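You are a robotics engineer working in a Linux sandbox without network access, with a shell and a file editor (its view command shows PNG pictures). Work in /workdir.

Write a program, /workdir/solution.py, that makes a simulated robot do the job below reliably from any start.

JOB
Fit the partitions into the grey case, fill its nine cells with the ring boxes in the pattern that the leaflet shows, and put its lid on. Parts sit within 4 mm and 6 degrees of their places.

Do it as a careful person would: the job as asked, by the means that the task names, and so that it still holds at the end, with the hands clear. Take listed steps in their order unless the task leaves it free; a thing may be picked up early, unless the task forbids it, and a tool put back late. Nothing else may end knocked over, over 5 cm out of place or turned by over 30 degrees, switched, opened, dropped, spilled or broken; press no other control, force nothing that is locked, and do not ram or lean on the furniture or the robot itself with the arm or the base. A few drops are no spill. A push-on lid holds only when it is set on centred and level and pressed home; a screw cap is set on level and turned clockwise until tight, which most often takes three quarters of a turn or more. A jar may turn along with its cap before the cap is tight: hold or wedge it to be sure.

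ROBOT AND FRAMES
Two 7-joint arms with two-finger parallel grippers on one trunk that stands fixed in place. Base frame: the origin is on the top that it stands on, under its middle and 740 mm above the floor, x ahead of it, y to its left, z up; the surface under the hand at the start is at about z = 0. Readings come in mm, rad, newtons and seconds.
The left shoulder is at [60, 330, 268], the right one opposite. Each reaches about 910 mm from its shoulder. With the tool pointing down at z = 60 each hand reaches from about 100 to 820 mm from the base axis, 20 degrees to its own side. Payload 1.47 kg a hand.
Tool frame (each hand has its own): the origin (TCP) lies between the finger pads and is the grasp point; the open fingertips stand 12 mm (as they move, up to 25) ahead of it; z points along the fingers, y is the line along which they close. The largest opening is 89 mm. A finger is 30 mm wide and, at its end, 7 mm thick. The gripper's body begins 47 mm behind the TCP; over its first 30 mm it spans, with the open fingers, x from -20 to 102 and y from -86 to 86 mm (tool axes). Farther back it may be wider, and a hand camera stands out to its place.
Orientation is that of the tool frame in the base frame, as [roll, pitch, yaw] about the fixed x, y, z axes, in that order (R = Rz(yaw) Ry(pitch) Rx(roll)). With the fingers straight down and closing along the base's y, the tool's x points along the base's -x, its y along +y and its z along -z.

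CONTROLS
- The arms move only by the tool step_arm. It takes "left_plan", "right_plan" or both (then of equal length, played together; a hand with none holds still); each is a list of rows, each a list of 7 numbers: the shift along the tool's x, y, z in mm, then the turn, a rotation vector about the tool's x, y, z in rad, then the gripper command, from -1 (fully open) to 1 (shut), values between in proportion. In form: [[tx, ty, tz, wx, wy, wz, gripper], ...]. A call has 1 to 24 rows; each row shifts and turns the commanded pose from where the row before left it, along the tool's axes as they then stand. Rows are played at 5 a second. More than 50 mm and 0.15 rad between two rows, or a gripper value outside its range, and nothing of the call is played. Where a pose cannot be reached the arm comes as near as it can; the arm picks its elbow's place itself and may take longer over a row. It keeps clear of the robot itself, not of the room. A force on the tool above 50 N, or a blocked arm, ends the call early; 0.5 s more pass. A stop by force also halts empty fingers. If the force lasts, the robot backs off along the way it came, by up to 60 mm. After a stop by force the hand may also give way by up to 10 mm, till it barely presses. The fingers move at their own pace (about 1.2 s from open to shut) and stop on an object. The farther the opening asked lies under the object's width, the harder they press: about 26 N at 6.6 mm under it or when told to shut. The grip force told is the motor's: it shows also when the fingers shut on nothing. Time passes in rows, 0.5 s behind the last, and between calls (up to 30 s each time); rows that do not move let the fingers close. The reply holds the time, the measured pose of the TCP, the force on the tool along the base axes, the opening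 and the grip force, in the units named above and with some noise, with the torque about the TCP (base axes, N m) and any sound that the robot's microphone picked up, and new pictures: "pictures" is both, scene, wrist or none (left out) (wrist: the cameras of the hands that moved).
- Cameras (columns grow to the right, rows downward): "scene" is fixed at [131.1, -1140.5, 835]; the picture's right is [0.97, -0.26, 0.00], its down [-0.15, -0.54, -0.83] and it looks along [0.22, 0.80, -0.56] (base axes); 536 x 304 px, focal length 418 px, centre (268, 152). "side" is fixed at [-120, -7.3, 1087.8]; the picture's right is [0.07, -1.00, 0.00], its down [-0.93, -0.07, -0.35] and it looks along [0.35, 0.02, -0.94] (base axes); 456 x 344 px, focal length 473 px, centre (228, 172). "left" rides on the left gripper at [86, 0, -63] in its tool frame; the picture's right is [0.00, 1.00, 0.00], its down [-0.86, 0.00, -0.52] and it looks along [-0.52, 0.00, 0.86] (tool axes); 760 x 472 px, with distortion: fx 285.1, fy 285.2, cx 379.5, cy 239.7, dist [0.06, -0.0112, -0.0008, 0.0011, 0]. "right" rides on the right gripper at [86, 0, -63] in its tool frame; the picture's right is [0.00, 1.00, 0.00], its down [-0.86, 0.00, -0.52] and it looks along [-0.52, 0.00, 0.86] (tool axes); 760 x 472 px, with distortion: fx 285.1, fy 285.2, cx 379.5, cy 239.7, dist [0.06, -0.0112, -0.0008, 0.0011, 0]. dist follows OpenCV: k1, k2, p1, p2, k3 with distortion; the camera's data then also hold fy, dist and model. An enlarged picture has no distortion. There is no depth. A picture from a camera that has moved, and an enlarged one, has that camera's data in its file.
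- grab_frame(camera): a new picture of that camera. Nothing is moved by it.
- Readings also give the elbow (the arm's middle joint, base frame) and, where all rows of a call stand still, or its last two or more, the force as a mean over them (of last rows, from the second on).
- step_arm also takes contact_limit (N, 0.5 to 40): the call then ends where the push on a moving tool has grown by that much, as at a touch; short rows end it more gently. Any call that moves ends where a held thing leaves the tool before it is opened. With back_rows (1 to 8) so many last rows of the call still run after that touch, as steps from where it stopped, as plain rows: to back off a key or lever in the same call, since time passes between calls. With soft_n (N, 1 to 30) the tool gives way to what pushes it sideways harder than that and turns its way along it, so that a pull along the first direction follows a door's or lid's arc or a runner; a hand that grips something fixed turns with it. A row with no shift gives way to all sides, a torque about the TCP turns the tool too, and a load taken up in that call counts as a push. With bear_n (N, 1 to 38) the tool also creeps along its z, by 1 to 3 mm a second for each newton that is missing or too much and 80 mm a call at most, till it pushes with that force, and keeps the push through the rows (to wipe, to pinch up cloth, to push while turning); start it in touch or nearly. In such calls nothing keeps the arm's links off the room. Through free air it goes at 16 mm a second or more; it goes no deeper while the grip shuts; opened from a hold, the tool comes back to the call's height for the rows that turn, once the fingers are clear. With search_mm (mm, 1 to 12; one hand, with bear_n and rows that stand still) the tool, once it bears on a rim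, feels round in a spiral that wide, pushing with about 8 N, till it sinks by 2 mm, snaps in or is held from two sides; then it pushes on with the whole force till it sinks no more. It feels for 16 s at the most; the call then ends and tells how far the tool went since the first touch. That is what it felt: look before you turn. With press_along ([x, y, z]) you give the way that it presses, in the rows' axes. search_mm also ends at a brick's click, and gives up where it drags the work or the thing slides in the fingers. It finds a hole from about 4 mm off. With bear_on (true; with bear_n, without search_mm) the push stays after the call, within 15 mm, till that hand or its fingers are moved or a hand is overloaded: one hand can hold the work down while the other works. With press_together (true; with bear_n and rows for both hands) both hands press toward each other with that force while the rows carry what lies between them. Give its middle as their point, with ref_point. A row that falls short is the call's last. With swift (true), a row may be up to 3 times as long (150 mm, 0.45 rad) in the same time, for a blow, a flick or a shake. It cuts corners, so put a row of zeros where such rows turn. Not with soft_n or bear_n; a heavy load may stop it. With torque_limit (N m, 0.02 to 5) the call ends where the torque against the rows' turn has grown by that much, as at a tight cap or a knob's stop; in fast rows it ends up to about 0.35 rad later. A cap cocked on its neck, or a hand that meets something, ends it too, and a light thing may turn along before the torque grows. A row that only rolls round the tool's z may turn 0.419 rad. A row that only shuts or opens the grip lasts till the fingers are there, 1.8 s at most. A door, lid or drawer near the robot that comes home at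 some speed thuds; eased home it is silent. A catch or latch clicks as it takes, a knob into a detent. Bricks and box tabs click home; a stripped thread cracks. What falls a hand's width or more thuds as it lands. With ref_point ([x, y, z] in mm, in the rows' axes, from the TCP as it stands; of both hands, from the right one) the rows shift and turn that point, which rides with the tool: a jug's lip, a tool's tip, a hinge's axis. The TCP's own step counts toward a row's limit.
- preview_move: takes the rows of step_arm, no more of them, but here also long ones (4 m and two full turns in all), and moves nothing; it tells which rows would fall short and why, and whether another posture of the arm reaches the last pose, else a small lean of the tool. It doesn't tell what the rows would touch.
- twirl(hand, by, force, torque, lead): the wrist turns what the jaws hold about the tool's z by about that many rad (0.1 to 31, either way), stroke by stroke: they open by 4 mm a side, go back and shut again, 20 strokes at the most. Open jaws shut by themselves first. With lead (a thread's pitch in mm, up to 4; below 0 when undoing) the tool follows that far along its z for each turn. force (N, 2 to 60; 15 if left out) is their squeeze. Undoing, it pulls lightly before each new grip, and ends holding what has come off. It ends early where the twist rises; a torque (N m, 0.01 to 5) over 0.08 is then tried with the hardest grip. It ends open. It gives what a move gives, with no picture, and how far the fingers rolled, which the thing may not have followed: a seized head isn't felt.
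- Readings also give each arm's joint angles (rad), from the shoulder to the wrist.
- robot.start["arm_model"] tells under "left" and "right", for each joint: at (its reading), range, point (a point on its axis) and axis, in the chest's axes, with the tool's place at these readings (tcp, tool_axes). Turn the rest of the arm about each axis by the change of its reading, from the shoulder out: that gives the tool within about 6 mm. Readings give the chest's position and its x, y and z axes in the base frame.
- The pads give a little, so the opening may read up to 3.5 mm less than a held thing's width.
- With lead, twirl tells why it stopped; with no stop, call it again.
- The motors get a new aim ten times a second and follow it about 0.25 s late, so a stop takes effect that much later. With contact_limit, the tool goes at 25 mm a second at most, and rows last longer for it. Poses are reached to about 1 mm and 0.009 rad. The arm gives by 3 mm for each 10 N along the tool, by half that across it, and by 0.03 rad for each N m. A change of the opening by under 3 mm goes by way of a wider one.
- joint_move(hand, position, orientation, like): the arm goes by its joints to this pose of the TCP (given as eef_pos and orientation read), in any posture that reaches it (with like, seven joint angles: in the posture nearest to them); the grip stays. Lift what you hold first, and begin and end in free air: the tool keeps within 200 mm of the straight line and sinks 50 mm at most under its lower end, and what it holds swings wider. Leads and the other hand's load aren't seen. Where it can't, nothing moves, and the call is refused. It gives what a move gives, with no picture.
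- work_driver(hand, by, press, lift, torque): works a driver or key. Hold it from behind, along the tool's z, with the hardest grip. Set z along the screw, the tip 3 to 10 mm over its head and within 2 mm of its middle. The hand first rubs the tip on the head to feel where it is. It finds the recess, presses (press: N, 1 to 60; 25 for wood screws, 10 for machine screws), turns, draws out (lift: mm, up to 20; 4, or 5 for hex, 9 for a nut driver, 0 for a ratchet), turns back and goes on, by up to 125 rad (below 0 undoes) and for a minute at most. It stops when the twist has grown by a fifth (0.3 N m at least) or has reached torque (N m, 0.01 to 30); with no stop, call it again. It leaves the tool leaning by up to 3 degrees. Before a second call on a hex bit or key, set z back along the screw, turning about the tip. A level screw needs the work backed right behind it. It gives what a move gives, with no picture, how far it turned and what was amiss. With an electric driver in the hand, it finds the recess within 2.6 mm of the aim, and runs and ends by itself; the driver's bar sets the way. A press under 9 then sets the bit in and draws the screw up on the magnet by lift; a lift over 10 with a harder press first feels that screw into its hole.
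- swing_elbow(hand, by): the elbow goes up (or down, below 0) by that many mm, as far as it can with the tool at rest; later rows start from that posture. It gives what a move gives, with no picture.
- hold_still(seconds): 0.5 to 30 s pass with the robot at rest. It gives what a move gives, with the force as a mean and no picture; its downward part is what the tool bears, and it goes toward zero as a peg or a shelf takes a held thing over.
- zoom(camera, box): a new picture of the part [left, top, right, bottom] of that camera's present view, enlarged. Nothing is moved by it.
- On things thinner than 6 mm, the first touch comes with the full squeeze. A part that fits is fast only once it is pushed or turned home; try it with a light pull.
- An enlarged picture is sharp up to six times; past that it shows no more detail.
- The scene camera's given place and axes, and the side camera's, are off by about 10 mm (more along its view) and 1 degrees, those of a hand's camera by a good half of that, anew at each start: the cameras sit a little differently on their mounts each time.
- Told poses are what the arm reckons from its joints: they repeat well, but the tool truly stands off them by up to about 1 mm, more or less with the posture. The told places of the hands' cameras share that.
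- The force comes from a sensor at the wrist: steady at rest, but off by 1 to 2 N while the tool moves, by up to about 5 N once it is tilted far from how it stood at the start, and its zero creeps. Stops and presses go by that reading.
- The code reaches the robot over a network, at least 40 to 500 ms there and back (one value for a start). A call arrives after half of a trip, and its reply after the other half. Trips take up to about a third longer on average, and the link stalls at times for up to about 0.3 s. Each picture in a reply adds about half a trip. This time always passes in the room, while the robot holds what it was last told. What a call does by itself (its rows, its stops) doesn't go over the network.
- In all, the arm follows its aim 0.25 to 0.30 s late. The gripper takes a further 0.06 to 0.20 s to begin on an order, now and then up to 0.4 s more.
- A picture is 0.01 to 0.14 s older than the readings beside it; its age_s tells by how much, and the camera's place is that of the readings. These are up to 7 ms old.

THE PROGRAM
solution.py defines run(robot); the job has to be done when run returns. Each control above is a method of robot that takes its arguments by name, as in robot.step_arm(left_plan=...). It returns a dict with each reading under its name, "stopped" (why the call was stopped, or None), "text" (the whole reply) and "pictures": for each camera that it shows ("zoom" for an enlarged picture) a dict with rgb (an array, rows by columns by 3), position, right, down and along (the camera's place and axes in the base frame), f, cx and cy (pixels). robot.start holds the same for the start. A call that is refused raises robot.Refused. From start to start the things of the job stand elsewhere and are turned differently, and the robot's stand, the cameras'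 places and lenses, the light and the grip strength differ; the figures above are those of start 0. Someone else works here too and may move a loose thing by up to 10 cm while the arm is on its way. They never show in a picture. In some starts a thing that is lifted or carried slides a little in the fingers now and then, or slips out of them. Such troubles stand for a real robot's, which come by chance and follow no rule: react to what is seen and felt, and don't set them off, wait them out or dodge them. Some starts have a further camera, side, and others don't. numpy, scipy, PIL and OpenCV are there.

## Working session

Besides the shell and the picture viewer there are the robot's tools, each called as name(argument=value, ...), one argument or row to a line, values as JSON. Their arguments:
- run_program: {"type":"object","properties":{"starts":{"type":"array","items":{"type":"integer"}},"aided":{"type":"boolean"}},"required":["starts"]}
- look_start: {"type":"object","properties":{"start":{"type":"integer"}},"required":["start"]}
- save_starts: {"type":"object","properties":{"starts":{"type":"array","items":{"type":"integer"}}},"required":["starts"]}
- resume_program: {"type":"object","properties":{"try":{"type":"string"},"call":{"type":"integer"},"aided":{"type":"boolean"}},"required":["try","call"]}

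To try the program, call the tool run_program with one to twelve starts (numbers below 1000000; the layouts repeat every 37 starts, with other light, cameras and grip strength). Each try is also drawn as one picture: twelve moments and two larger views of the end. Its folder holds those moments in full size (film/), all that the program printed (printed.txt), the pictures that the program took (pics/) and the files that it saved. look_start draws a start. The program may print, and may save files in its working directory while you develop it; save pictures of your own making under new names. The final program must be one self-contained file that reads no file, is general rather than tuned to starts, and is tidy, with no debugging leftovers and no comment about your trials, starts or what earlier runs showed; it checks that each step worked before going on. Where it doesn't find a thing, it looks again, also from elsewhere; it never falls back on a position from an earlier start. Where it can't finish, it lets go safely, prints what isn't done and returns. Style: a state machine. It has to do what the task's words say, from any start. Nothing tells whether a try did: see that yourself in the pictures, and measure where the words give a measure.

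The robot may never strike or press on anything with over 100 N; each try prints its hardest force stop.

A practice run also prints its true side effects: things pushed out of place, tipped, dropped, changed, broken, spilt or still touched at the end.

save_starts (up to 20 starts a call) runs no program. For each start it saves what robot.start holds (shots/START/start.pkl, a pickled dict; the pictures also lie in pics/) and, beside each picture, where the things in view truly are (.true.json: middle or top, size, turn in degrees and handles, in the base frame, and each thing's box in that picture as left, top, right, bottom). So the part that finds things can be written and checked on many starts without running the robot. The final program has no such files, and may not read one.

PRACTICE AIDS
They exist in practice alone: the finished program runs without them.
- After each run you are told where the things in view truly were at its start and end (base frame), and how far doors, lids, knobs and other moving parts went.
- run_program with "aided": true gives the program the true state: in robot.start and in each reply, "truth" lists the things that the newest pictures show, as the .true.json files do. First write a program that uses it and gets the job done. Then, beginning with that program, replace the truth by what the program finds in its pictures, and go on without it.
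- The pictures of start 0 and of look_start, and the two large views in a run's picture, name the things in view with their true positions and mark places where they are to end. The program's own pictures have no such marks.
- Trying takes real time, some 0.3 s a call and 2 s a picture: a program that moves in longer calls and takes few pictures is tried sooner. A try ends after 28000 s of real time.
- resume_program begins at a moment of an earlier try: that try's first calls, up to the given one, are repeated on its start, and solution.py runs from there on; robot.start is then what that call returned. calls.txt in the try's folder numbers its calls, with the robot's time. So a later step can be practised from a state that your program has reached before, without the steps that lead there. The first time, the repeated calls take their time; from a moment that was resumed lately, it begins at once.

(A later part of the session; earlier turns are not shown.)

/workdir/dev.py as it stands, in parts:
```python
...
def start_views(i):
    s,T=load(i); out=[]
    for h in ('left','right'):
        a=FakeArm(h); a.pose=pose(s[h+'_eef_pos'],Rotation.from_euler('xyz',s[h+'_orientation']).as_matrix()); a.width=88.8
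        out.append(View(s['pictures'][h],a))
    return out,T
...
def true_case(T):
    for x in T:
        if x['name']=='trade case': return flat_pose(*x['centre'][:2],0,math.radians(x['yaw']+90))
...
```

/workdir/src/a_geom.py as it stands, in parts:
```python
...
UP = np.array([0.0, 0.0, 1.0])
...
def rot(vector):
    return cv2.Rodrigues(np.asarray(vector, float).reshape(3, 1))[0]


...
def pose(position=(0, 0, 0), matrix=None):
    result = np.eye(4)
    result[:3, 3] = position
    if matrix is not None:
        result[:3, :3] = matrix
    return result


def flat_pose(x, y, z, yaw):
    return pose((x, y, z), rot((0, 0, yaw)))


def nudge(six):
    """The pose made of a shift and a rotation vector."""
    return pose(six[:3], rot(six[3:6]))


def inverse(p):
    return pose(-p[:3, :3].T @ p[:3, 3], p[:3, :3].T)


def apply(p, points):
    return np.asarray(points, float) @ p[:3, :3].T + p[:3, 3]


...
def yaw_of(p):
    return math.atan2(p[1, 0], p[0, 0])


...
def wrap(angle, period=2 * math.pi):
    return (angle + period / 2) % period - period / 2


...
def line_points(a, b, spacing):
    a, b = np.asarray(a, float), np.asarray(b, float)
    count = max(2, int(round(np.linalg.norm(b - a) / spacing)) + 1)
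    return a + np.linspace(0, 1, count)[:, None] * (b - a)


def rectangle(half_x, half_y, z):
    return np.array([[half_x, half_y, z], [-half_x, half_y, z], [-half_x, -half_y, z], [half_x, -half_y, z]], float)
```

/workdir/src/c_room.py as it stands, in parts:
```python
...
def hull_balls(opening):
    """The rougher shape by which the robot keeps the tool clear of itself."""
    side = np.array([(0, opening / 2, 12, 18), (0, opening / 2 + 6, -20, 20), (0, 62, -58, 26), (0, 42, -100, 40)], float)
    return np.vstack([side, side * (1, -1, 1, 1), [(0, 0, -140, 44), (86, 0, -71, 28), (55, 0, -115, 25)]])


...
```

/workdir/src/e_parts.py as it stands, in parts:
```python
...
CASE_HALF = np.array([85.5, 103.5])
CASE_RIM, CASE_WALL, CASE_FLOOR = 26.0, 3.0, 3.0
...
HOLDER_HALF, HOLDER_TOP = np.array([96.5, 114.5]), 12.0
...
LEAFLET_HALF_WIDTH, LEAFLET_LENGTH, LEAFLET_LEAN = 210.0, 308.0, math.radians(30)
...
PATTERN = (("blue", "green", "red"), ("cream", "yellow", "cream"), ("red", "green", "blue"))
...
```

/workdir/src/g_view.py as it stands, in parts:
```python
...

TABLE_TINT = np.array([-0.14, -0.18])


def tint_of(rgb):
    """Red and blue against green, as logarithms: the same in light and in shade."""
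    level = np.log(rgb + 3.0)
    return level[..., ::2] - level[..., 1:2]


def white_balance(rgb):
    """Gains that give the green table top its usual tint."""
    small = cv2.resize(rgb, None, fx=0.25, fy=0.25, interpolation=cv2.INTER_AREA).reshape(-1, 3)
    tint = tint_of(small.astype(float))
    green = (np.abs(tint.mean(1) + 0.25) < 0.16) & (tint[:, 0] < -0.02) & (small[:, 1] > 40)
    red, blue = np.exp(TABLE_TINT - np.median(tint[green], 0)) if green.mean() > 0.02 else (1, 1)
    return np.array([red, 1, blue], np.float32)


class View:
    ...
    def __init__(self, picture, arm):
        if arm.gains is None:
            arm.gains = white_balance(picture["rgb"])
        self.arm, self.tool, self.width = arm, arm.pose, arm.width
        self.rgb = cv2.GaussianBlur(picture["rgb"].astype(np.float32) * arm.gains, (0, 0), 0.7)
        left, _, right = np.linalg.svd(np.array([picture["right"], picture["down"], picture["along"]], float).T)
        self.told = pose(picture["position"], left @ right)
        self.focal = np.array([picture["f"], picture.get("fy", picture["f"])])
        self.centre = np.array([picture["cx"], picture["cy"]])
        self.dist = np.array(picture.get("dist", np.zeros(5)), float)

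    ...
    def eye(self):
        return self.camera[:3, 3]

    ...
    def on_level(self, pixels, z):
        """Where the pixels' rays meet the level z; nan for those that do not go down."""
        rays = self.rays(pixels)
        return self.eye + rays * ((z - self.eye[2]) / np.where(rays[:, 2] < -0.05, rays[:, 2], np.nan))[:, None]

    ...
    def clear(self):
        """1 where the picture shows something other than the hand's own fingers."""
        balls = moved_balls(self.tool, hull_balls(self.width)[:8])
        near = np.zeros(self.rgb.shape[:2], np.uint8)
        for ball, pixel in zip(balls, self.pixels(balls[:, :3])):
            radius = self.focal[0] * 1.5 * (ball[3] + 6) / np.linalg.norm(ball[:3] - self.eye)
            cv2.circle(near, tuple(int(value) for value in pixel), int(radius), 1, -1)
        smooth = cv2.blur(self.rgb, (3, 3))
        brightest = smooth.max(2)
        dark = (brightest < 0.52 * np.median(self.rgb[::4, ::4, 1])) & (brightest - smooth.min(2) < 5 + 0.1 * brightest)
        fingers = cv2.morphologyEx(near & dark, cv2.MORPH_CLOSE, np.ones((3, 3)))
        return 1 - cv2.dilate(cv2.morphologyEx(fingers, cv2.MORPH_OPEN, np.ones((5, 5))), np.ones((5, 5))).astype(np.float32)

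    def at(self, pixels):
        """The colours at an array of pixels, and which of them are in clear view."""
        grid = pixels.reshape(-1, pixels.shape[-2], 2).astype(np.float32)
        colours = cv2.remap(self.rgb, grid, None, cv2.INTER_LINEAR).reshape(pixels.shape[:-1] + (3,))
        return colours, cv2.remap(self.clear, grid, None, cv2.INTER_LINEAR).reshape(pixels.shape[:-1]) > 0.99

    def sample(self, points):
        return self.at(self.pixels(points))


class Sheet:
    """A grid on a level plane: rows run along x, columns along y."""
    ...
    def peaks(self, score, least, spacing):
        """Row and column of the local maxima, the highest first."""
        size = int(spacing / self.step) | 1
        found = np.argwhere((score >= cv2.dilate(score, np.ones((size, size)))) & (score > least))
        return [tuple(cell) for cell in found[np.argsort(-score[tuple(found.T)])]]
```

View /workdir/tmp/m1.png

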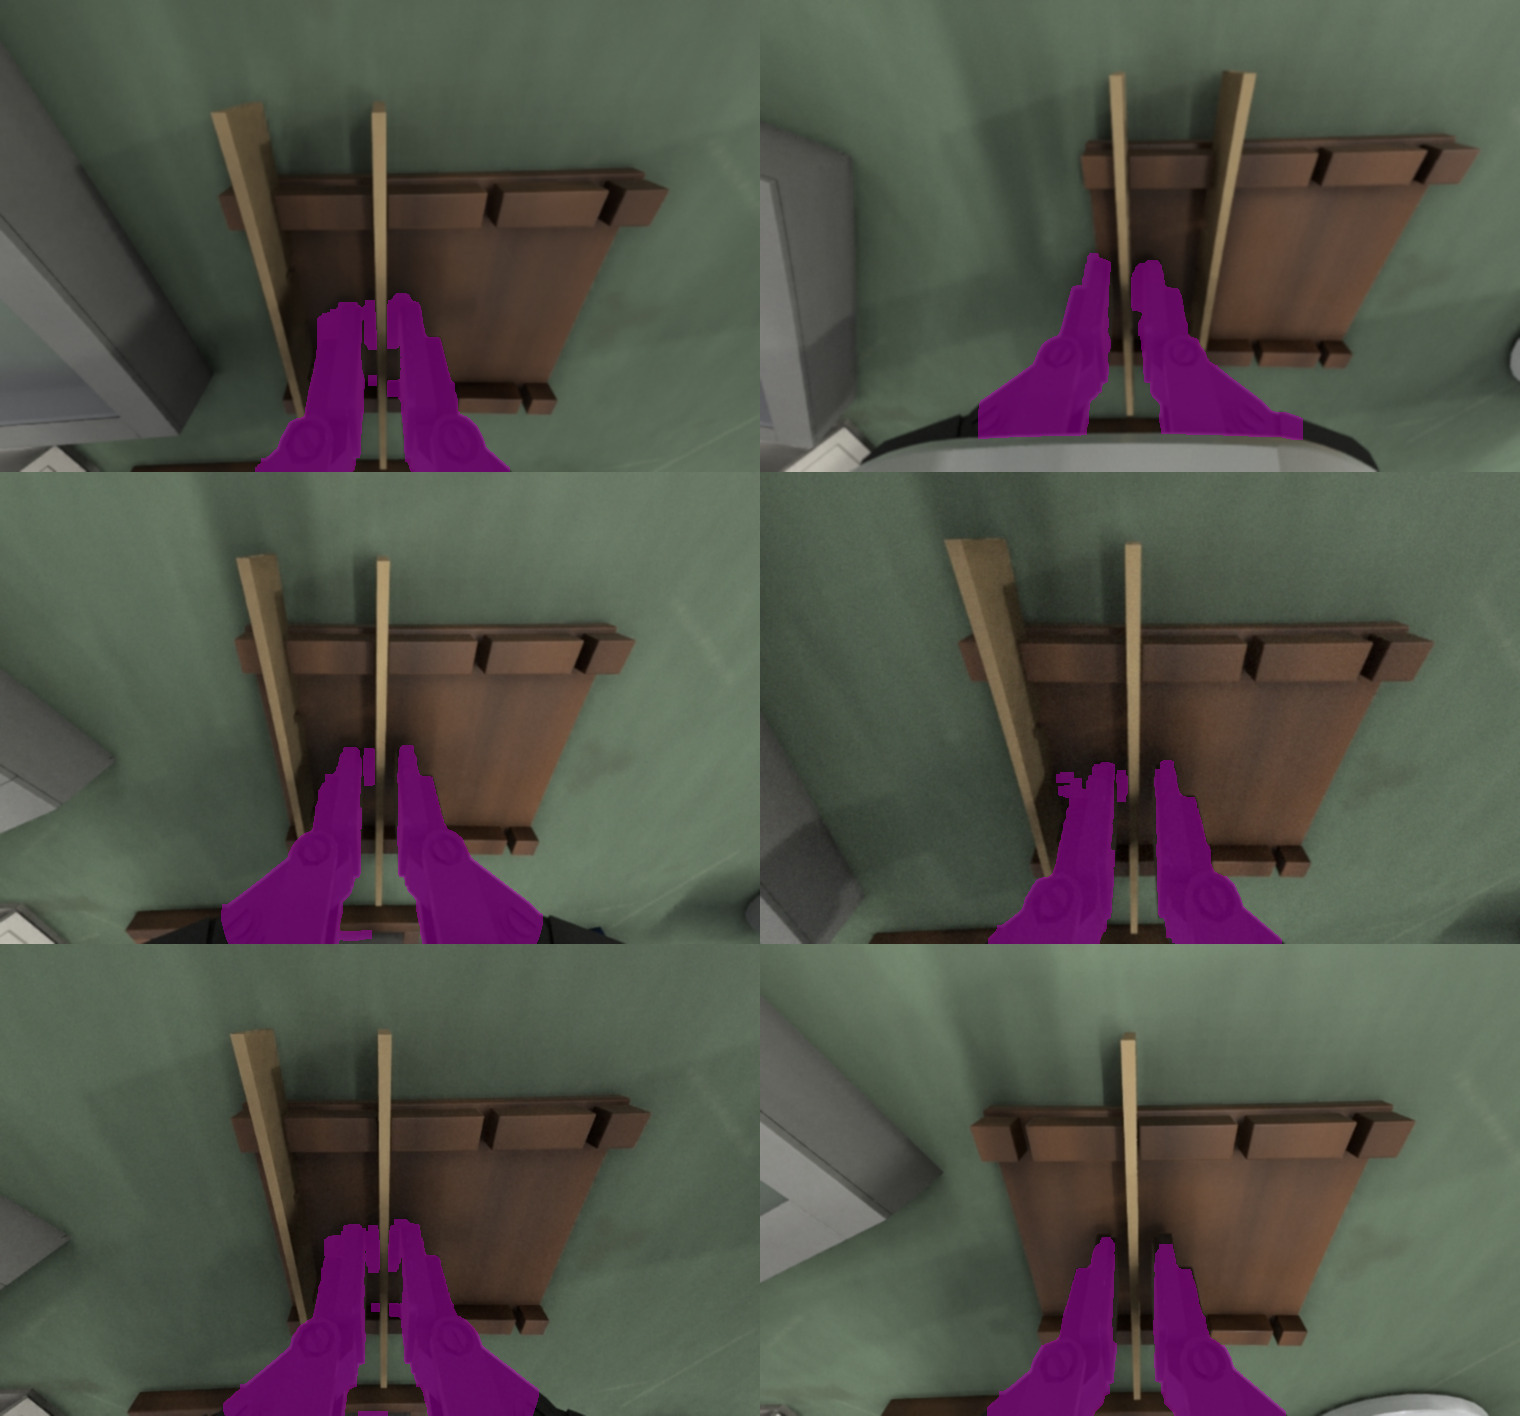

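```bash
cd /workdir; python3 - <<'E'
p='src/g_view.py'; s=open(p).read()
s=s.replace('''TABLE_TINT = np.array([-0.14, -0.18])
''','''# The tints of each material, from its sheen to its shade.
TINTS = {"table": [(-0.14, -0.15), (-0.19, -0.18)], "grey": [(0.0, 0.0), (0.02, -0.02)],
         "cream": [(0.05, -0.12), (0.05, -0.18)], "card": [(0.12, -0.24), (0.15, -0.33), (0.17, -0.42)],
         "wood": [(0.16, -0.08), (0.22, -0.14), (0.36, -0.22)], "red": [(0.5, 0.08), (0.9, 0.12)],
         "green": [(-0.4, -0.23), (-0.7, -0.33)], "blue": [(-0.14, 0.28), (-0.35, 0.5)],
         "yellow": [(0.21, -0.8), (0.23, -1.2)]}
BOX_COLOURS = sorted({colour for row in PATTERN for colour in row})
''').replace("np.exp(TABLE_TINT -","np.exp(np.array(TINTS[\"table\"][0]) -")
s=s.replace('''def white_balance''','''def share(rgb, *materials):
    """From 0 to 1: how surely each colour is that of one of the materials."""
    tint = tint_of(rgb)
    red, blue = tint[..., 0], tint[..., 1]
    own, rest = (np.sqrt(functools.reduce(np.minimum, [
        (red - r) ** 2 + (blue - b) ** 2 for name, tints in TINTS.items() if (name in materials) == chosen
        for r, b in tints])) for chosen in (True, False))
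    return np.clip(0.5 + (rest - own) / (rest + own + 1e-6), 0, 1)


def white_balance''')
s=s.replace("""(0, 0), 0.7)
        left""","""(0, 0), 0.7)
        self.rgb *= 100 / max(10.0, np.median(self.rgb[::4, ::4, 1]))
        left""").replace("(brightest < 0.52 * np.median(self.rgb[::4, ::4, 1]))","(brightest < 52)")
s=s.replace("hull_balls(self.width)[:8])","hull_balls(self.width)[:8] + (0, 0, 0, 8))").replace("(ball[3] + 6)","ball[3]")
s+='''
    def layers(self, views, z, *cues):
        """What each cue says of the plane at height z, from the view that sees each cell most steeply; 0 where unseen."""
        points = self.points + UP * z
        colours, steepest = np.zeros(points.shape, np.float32), np.full(points.shape[:2], 0.4)
        for view in views:
            seen, clear = view.sample(points)
            steep = (view.eye[2] - z) / np.linalg.norm(points - view.eye, axis=2) * clear
            colours[steep > steepest] = seen[steep > steepest]
            steepest = np.maximum(steep, steepest)
        return [(cue(colours) * (steepest > 0.4)).astype(np.float32) for cue in cues]

    def match(self, patches, yaws, least, spacing):
        """Places where a pattern fits, as (score, pose), the best first.

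        A patch is a layer, a weight and rectangles (x, y, half x, half y) over which the layer's mean is taken."""
        reach = max(math.hypot(abs(x) + half_x, abs(y) + half_y) for _, _, parts in patches for x, y, half_x, half_y in parts)
        offsets = Sheet((0, 0, 0), self.step * math.ceil(reach / self.step), self.step).points
        scores = []
        for yaw in yaws:
            local, total = offsets @ rot((0, 0, yaw)), 0
            for layer, weight, parts in patches:
                kernel = sum(np.clip(0.5 + (half_x - np.abs(local[..., 0] - x)) / self.step, 0, 1)
                             * np.clip(0.5 + (half_y - np.abs(local[..., 1] - y)) / self.step, 0, 1)
                             for x, y, half_x, half_y in parts)
                total = total + cv2.filter2D(layer, -1, weight * kernel / kernel.sum(), borderType=cv2.BORDER_CONSTANT)
            scores.append(total)
        best, turn = np.max(scores, 0), np.argmax(scores, 0)
        return [(best[cell], flat_pose(*self.points[cell], yaws[turn[cell]])) for cell in self.peaks(best, least, spacing)]


def frame_patch(half_x, half_y, width):
    """The four rectangles of a band that lies round a rectangle."""
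    return [(side * (half_x + width / 2), 0, width / 2, half_y) for side in (1, -1)] + [
        (0, side * (half_y + width / 2), half_x, width / 2) for side in (1, -1)]
'''
open(p,'w').write(s)
E
cat > src/h_fit.py <<'E'


# ---------------------------------------------------------------- fitting edges

class Edge:
    """A straight edge in a thing's frame. Across it, toward out, its cue falls; with no cue any step counts."""

    def __init__(self, a, b, out, cue, spacing=5.0, weight=1.0):
        a, b = np.asarray(a, float), np.asarray(b, float)
        self.along = (b - a) / np.linalg.norm(b - a)
        trim = min(2.5, 0.35 * np.linalg.norm(b - a)) * self.along
        self.points = line_points(a + trim, b - trim, spacing)
        self.out, self.cue, self.weight = np.asarray(out, float), cue, weight

    def find(self, view, place, reach):
        """For the points in clear view: the points, the pixels of the nearby step (nan for none), the normals."""
        points = apply(place, self.points)
        pixels, ahead, beside = view.pixels(points + np.array([(0, 0, 0), self.along, self.out])[:, None] @ place[:3, :3].T)
        tangents = (ahead - pixels) / np.maximum(np.linalg.norm(ahead - pixels, axis=1, keepdims=True), 1e-6)
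        normals = tangents[:, ::-1] * (1, -1)
        normals *= np.sign(((beside - pixels) * normals).sum(1, keepdims=True))
        offsets = np.arange(-reach - 1.5, reach + 1.6, 0.5)
        lanes = np.array([-1.0, 0.0, 1.0])[:, None, None, None] * tangents[:, None]
        colours, clear = view.at(pixels[:, None] + normals[:, None] * offsets[:, None] + lanes)
        colours, clear = colours.mean(0), clear.all(0)
        if self.cue is None:
            fall = np.linalg.norm(colours[:, :-4] - colours[:, 4:], axis=2) / 2
        else:
            level = self.cue(colours)
            fall = level[:, :-4] - level[:, 4:]
        fall = fall * (clear[:, :-4] & clear[:, 4:])
        rows, peak = np.arange(len(fall)), (fall * np.exp(-0.5 * (offsets[2:-2] / reach) ** 2))[:, 1:-1].argmax(1) + 1
        before, top, after = (fall[rows, peak + i] for i in (-1, 0, 1))
        offset = offsets[peak + 2] + np.clip(0.25 * (before - after) / np.minimum(before - 2 * top + after, -1e-6), -1, 1)
        found = pixels + normals * np.where((top > 5) & (top > 0.97 * np.maximum(before, after)), offset, np.nan)[:, None]
        shown = clear[:, len(offsets) // 2]
        return self.points[shown], found[shown], normals[shown]


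class Fit:
    """The pose at which a model's edges fall on those in the pictures.

    model(eye) gives the edges to be seen from a point of the thing's frame. loose tells how far the pose may be off
    along and about its own axes. With calibrate, the camera's seat on its hand is fitted as well."""

    MOUNT_LOOSE = np.array([6.0, 6.0, 6.0, 0.012, 0.012, 0.012])

    def __init__(self, views, model, start, loose, reaches=(8, 4, 2), calibrate=False):
        self.pose, self.change = start, np.zeros(6)
        arm = views[0].arm
        spread = np.r_[loose, self.MOUNT_LOOSE if calibrate else []]
        free = spread > 0
        values = np.r_[self.change, arm.mount_error if calibrate else []]
        for reach in reaches:
            self.found = [(view, edge, *edge.find(view, self.pose, reach))
                          for view in views for edge in model(apply(inverse(self.pose), view.eye))]
            batches = self.batches(views)

            def misses(scaled, scale=max(0.5, reach / 5)):
                values[free] = scaled * spread[free]
                place = start @ nudge(values[:6])
                parts = [scaled]
                for view, points, pixels, normals, weights in batches:
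                    camera = view.told @ nudge(values[6:]) if calibrate else None
                    miss = ((view.pixels(apply(place, points), camera) - pixels) * normals).sum(1) / scale
                    parts.append(weights * np.sign(miss) * np.sqrt(np.log1p(miss ** 2)))
                return np.concatenate(parts)

            if free.any():
                misses(least_squares(misses, values[free] / spread[free], method="lm", xtol=1e-3, ftol=1e-4, max_nfev=200).x)
            self.pose, self.change = start @ nudge(values[:6]), values[:6].copy()
            if calibrate:
                arm.mount_error = values[6:].copy()

    def batches(self, views):
        batches = []
        for view in views:
            columns = [(points, pixels, normals, np.full(len(points), edge.weight))
                       for source, edge, points, pixels, normals in self.found if source is view]
            if columns:
                columns = [np.concatenate(column) for column in zip(*columns)]
                batches.append((view, *(column[np.isfinite(columns[1][:, 0])] for column in columns)))
        return batches

    def support(self, chosen=lambda edge: True, within=1.5):
        """Of the chosen edges: how many points have a step where the model puts them, and how many are in view."""
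        hits = shown = 0
        for view, edge, points, pixels, normals in self.found:
            if chosen(edge) and len(points):
                miss = ((view.pixels(apply(self.pose, points)) - pixels) * normals).sum(1)
                hits, shown = hits + int((np.abs(miss) < within).sum()), shown + len(points)
        return hits, shown

    def quality(self, least=10, within=1.5):
        hits, shown = self.support(within=within)
        return hits / max(shown, least)


def of(*materials):
    return lambda rgb: 40 * share(rgb, *materials)


def mix(red, green, blue):
    return lambda rgb: rgb @ np.array([red, green, blue], np.float32)


def ring(corners, cue, sign=1, **options):
    """The edges of a level polygon round the origin whose corners run anticlockwise."""
    return [Edge(a, b, sign * np.cross(b - a, UP) / np.linalg.norm(b - a), cue, **options)
            for a, b in zip(corners, np.roll(corners, -1, 0))]


def outline(half, cue, eye, spacing=5.0):
    """The edges of a block that stand against the background."""
    edges, axes = [], np.eye(3)
    for i, side_j, side_k in itertools.product(range(3), (1, -1), (1, -1)):
        j, k = (i + 1) % 3, (i + 2) % 3
        if (side_j * eye[j] > half[j]) != (side_k * eye[k] > half[k]):
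            out = side_j * axes[j] + side_k * axes[k]
            edges.append(Edge((out - axes[i]) * half, (out + axes[i]) * half, out, cue, spacing,
                              weight=2.0 if half[i] < 2 else 1.0))
    return edges
E
cat > src/i_see.py <<'E'


# ---------------------------------------------------------------- finding things

ON_TABLE = np.array([15.0, 15.0, 0, 0, 0, 0.15])


def paper(rgb):
    return share(rgb, "grey", "cream") * np.clip((rgb[..., 1] - 70) / 30, 0, 1)


def signed(cue):
    return lambda rgb: 2 * cue(rgb) - 1


def bare_table(rgb):
    return (np.abs(tint_of(rgb) - np.mean(TINTS["table"], 0)).max(-1) < 0.075) * (rgb[..., 1] > 25) * 1.0


def sheet_under(views, step, reach=520):
    eyes = np.array([view.eye for view in views]) * (1, 1, 0)
    return Sheet((eyes.max(0) + eyes.min(0)) / 2, (eyes.max(0) - eyes.min(0))[:2] / 2 + reach, step)


def table_reach(view):
    """How far ahead and to the left bare table top is seen: there is no wall before that."""
    small = cv2.resize(view.rgb, None, fx=0.5, fy=0.5, interpolation=cv2.INTER_AREA)
    bare = cv2.morphologyEx(bare_table(cv2.blur(small, (3, 3))).astype(np.uint8), cv2.MORPH_OPEN, np.ones((7, 7)))
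    points = view.on_level(np.argwhere(bare)[:, ::-1] * 2 + 0.5, 0) if bare.any() else np.zeros((0, 3))
    points = points[np.linalg.norm(points - view.eye, axis=1) < 2.6 * view.eye[2]]
    return np.sort(points[:, :2], 0)[-12] if len(points) > 100 else np.full(2, -math.inf)


def case_edges(eye):
    """The outer edge of the rim, but not where the wall under it shows as a sliver that would blur it."""
    edges = ring(rectangle(*CASE_HALF, CASE_RIM), mix(0, 0, 1), spacing=7)
    return [edge for edge in edges if not 0.012 < (eye - edge.points[0]) @ edge.out / (eye[2] - CASE_RIM) < 0.12 + eye[2] / 1500]


def find_case(views):
    """The empty case: a pale floor in a wooden holder on the table."""
    sheet = sheet_under(views, 4.0)
    pale, = sheet.layers(views, CASE_RIM / 2, signed(paper))
    wood, bare = sheet.layers(views, HOLDER_TOP, lambda rgb: share(rgb, "wood"), signed(bare_table))
    patches = [(pale, 1.0, [(0, 0, *(CASE_HALF - 10))]), (wood, 1.0, frame_patch(*CASE_HALF, 12)),
               (bare, 0.5, frame_patch(*(HOLDER_HALF + 4), 12))]
    for _, place in sheet.match(patches, np.radians(np.arange(-84, 91, 6)), 0.7, 150)[:3]:
        view = min(views, key=lambda view: np.linalg.norm(view.pixels(place[:3, 3]) - view.centre + (0, 60)))
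        fit = Fit([view], case_edges, place, ON_TABLE + (0, 0, 6, 0.02, 0.02, 0), (10, 6, 3, 2))
        if fit.quality(50) > 0.5:
            return flat_pose(*place_on_level(view, fit.pose, 0), wrap(yaw_of(fit.pose), math.pi))
    return None


def place_on_level(view, place, z):
    """The point at height z on the line from the camera through the pose."""
    return view.eye + (place[:3, 3] - view.eye) * (z - view.eye[2]) / (place[2, 3] - view.eye[2])


def find_leaflets(views):
    """The feet of the leaflet stands that face the robot: bare table in front and at both sides, paper behind."""
    sheet = sheet_under(views, 4.0)
    pale, bare = sheet.layers(views, 0, signed(paper), signed(bare_table))
    half = LEAFLET_HALF_WIDTH
    patches = [(pale, 1.0, [(12, 0, 10, half)]), (pale, -0.5, [(-7, 0, 5, half)]), (bare, 0.3, [(-12, 0, 10, half)]),
               (pale, 0.3, [(8, side * (half - 12), 6, 10) for side in (1, -1)]),
               (pale, -0.3, [(6, side * (half + 16), 6, 10) for side in (1, -1)])]
    return sheet.match(patches, np.radians(np.arange(-24, 25, 2)), 0.9, 300)
E
cat > t_c.py <<'E'
from dev import *
for i in range(37):
    V,T=start_views(i); t0=time.time(); C=true_case(T)
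    if C is None: C=flat_pose(315,390,0,0)
    c=find_case(V); r=[table_reach(v)-C[:2,3] for v in V]; lf=find_leaflets(V)
    tl=[x for x in T if x['name']=='case leaflet']
    F=flat_pose(*tl[0]['centre'][:2],0,math.radians(tl[0]['yaw']+90))@pose((-96,0,0)) if tl else np.eye(4)
    print(i,None if c is None else (c[:2,3]-C[:2,3]).round(),c is not None and round(yaw_of(c),2),np.round(r).ravel(),[(round(float(s),2),*(p[:2,3]-F[:2,3]).round().tolist(),round(math.degrees(yaw_of(p)-yaw_of(F)))) for s,p in lf],f'{time.time()-t0:.1f}s')
E
python3 t_c.py
```

```text
0 [13. -1.] 0.03 [389. 601. 366. 241.] [(1.61, 6.0, 0.0, -3), (1.04, 254.0, -308.0, -1), (1.01, -102.0, -252.0, 5), (0.94, -82.0, -476.0, 3)] 1.5s
1 [3. 3.] -0.01 [380. 586. 381. 204.] [(2.01, 3.0, 1.0, 0), (1.48, 235.0, -391.0, 0), (1.23, 31.0, -799.0, 2)] 1.4s
2 [-8. -9.] 0.0 [386. 608. 351. 556.] [(1.6, -4.0, 3.0, -4), (1.04, 200.0, -234.0, -2)] 1.4s
3 [-1. -5.] -0.01 [381. 598. 374. 397.] [(1.95, 2.0, 3.0, 0), (1.45, 258.0, -361.0, -2), (1.17, 42.0, -649.0, 4), (1.02, 238.0, 351.0, -18)] 1.2s
4 [-2. -0.] -0.0 [369. 589. 376. 197.] [(1.97, -2.0, -1.0, 0), (1.73, 218.0, -325.0, -2), (0.96, -114.0, -525.0, 2)] 1.7s
5 [1. 1.] -0.01 [370. 598. 367. 429.] [(1.93, -5.0, 9.0, 1), (1.73, 207.0, -347.0, 1), (0.98, -153.0, -315.0, 1), (0.96, 7.0, -711.0, 1)] 1.8s
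6 [-2. -7.] -0.01 [368. 580. 379. 537.] [(2.17, 1.0, -9.0, 0), (1.27, 221.0, -261.0, 0), (1.16, -19.0, -553.0, 22)] 1.6s
7 [-4.  2.] -0.0 [376. 591. 376. 347.] [(2.02, 1.0, -2.0, 0), (1.28, 257.0, -386.0, -4), (1.0, -75.0, -494.0, -14), (1.0, 245.0, -186.0, 4), (0.98, -35.0, -306.0, -16)] 1.8s
8 [1. 9.] -0.01 [376. 584. 382. 262.] [(2.21, -1.0, 3.0, -1), (1.32, 231.0, -281.0, -7), (0.93, 227.0, 259.0, 1), (0.91, -161.0, -465.0, -23)] 1.7s
9 [-4.  4.] -0.0 [372. 598. 365. 362.] [(2.04, -2.0, 4.0, 1), (1.21, 214.0, -348.0, 1)] 1.6s
10 [3. 5.] 0.0 [378. 596. 366. 161.] [(2.18, 1.0, 4.0, -1), (1.38, 245.0, -368.0, -3), (1.15, 41.0, -660.0, -1)] 1.6s
11 [-7. 10.] -0.01 [368. 598. 370. 460.] [(2.11, -6.0, 5.0, 0), (1.36, 214.0, -287.0, -2)] 1.6s
12 [-6. -4.] -0.01 [362. 576. 372. 112.] [(1.81, -5.0, -1.0, 2), (1.53, 255.0, -345.0, -8)] 2.0s
13 [0. 1.] 0.0 [358. 583. 363. 549.] [(1.89, -4.0, -5.0, 2), (1.07, 208.0, -329.0, -2), (0.99, -160.0, -321.0, 22)] 1.5s
14 [ 7. -2.] -0.01 [374. 588. 370. 544.] [(2.1, 4.0, -3.0, 1), (1.34, 220.0, -339.0, -3), (1.03, 212.0, 313.0, -11), (0.91, -96.0, -487.0, -11)] 1.5s
15 [ 1. -2.] 0.0 [384. 581. 366. 318.] [(2.06, -2.0, -2.0, -1), (1.48, 222.0, -442.0, 5), (1.09, 18.0, -690.0, 1)] 1.4s
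16 [-15.  -5.] 0.0 [383. 596. 362. 585.] [(1.78, -3.0, 1.0, -2), (1.4, 201.0, -267.0, 0), (1.25, 209.0, -431.0, 4)] 1.4s
17 [ 3. -1.] -0.0 [358. 579. 386. 277.] [(1.67, -5.0, -4.0, 2), (1.37, 227.0, -416.0, 2), (1.15, -65.0, -324.0, -16), (0.98, -121.0, -488.0, -16), (0.96, 167.0, 324.0, -22)] 1.5s
18 [-4. -3.] -0.0 [376. 594. 370. 430.] [(1.99, -1.0, -3.0, 1), (1.65, 243.0, -331.0, 5), (1.17, 51.0, -791.0, 5), (1.02, -141.0, -311.0, 25), (0.9, 247.0, 417.0, -1)] 1.1s
19 [-5. 10.] -0.02 [380. 590. 377. 598.] [(1.73, 5.0, 3.0, -2), (1.23, 209.0, -301.0, 0), (1.11, -27.0, -545.0, 10)] 1.4s
20 [ 7. -7.] -0.01 [373. 590. 370.  89.] [(1.93, 695.0, 152.0, 0), (1.61, 483.0, -332.0, 0), (1.36, 475.0, 484.0, -4)] 2.5s
21 [ 1. -1.] 0.01 [365. 581. 379. 328.] [(1.99, 0.0, -4.0, 0), (1.12, 220.0, -324.0, 0), (1.04, -56.0, -340.0, -20)] 1.5s
22 [6. 0.] -0.01 [369. 590. 383. 421.] [(1.92, -1.0, -2.0, 1), (1.21, 231.0, -350.0, 1)] 1.5s
23 [ 6. -5.] 0.0 [395. 599. 383. 537.] [(2.05, 8.0, 3.0, -2), (1.14, 228.0, -521.0, 4), (1.14, 224.0, -349.0, 0), (1.08, -52.0, -341.0, -20), (0.97, 232.0, 463.0, 0)] 1.6s
24 [9. 7.] -0.0 [388. 594. 375. 137.] [(2.05, 9.0, 7.0, -1), (1.49, 33.0, -861.0, -1), (1.48, 237.0, -417.0, -1)] 1.6s
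25 [ 9. -1.] 0.0 [386. 591. 367. 331.] [(2.11, 8.0, 5.0, -2), (1.42, 224.0, -435.0, 6), (0.95, 180.0, 345.0, -20)] 1.4s
26 [-2. -4.] 0.0 [381. 598. 351. 375.] [(1.93, -1.0, 5.0, -1), (1.29, 191.0, -267.0, -1), (1.25, 3.0, -791.0, -1), (1.0, 199.0, 337.0, -13)] 1.5s
27 [9. 5.] 0.0 [397. 616. 369. 428.] [(1.5, 9.0, 8.0, -2), (1.5, 225.0, -432.0, 6), (1.36, 209.0, -268.0, 0), (0.95, -111.0, -324.0, 12), (0.94, 229.0, 352.0, -8), (0.93, 13.0, -704.0, 0)] 1.5s
28 [-0.  1.] 0.0 [368. 580. 364. 297.] [(2.17, -2.0, 1.0, -1), (1.71, 218.0, -415.0, -1), (0.95, 222.0, 33.0, -3)] 1.4s
29 [ 3. -6.] -0.0 [377. 578. 384. 213.] [(2.1, 3.0, -0.0, -1), (1.27, 239.0, -220.0, 3), (1.16, 243.0, 340.0, 1), (0.94, -101.0, -464.0, -7)] 1.4s
30 [1. 3.] 0.01 [368. 591. 377.  90.] [(2.07, 2.0, 5.0, 1), (1.83, 222.0, -407.0, 3)] 1.7s
31 [-3.  1.] -0.0 [379. 593. 369. 331.] [(2.09, 3.0, 6.0, -1), (1.43, 223.0, -362.0, 3)] 1.5s
32 None False [376. 591. 383. 291.] [(2.02, 6.0, 4.0, 0), (1.49, 238.0, -348.0, -2)] 1.7s
33 [1. 8.] 0.0 [376. 605. 371. 450.] [(2.04, 3.0, 5.0, 0), (1.65, 239.0, -331.0, 2), (1.18, 43.0, -799.0, 2), (0.94, 251.0, 525.0, -8), (0.92, -21.0, -319.0, -20)] 1.5s
34 [-9.  3.] -0.0 [360. 593. 375. 316.] [(1.82, -9.0, 5.0, 0), (1.54, 215.0, -383.0, 0), (1.01, -121.0, -323.0, 10), (0.94, -89.0, -539.0, 8)] 1.3s
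35 [-6. -4.] 0.01 [376. 593. 381. 259.] [(1.81, -4.0, 8.0, 0), (1.15, 228.0, -456.0, 0), (1.14, 204.0, 308.0, -4)] 1.2s
36 [ 0. -0.] -0.01 [385. 606. 369. 354.] [(2.09, 4.0, 5.0, -1), (1.41, 216.0, -443.0, 1), (0.94, 12.0, -675.0, 5), (0.92, 228.0, 385.0, -1)] 1.2s
```

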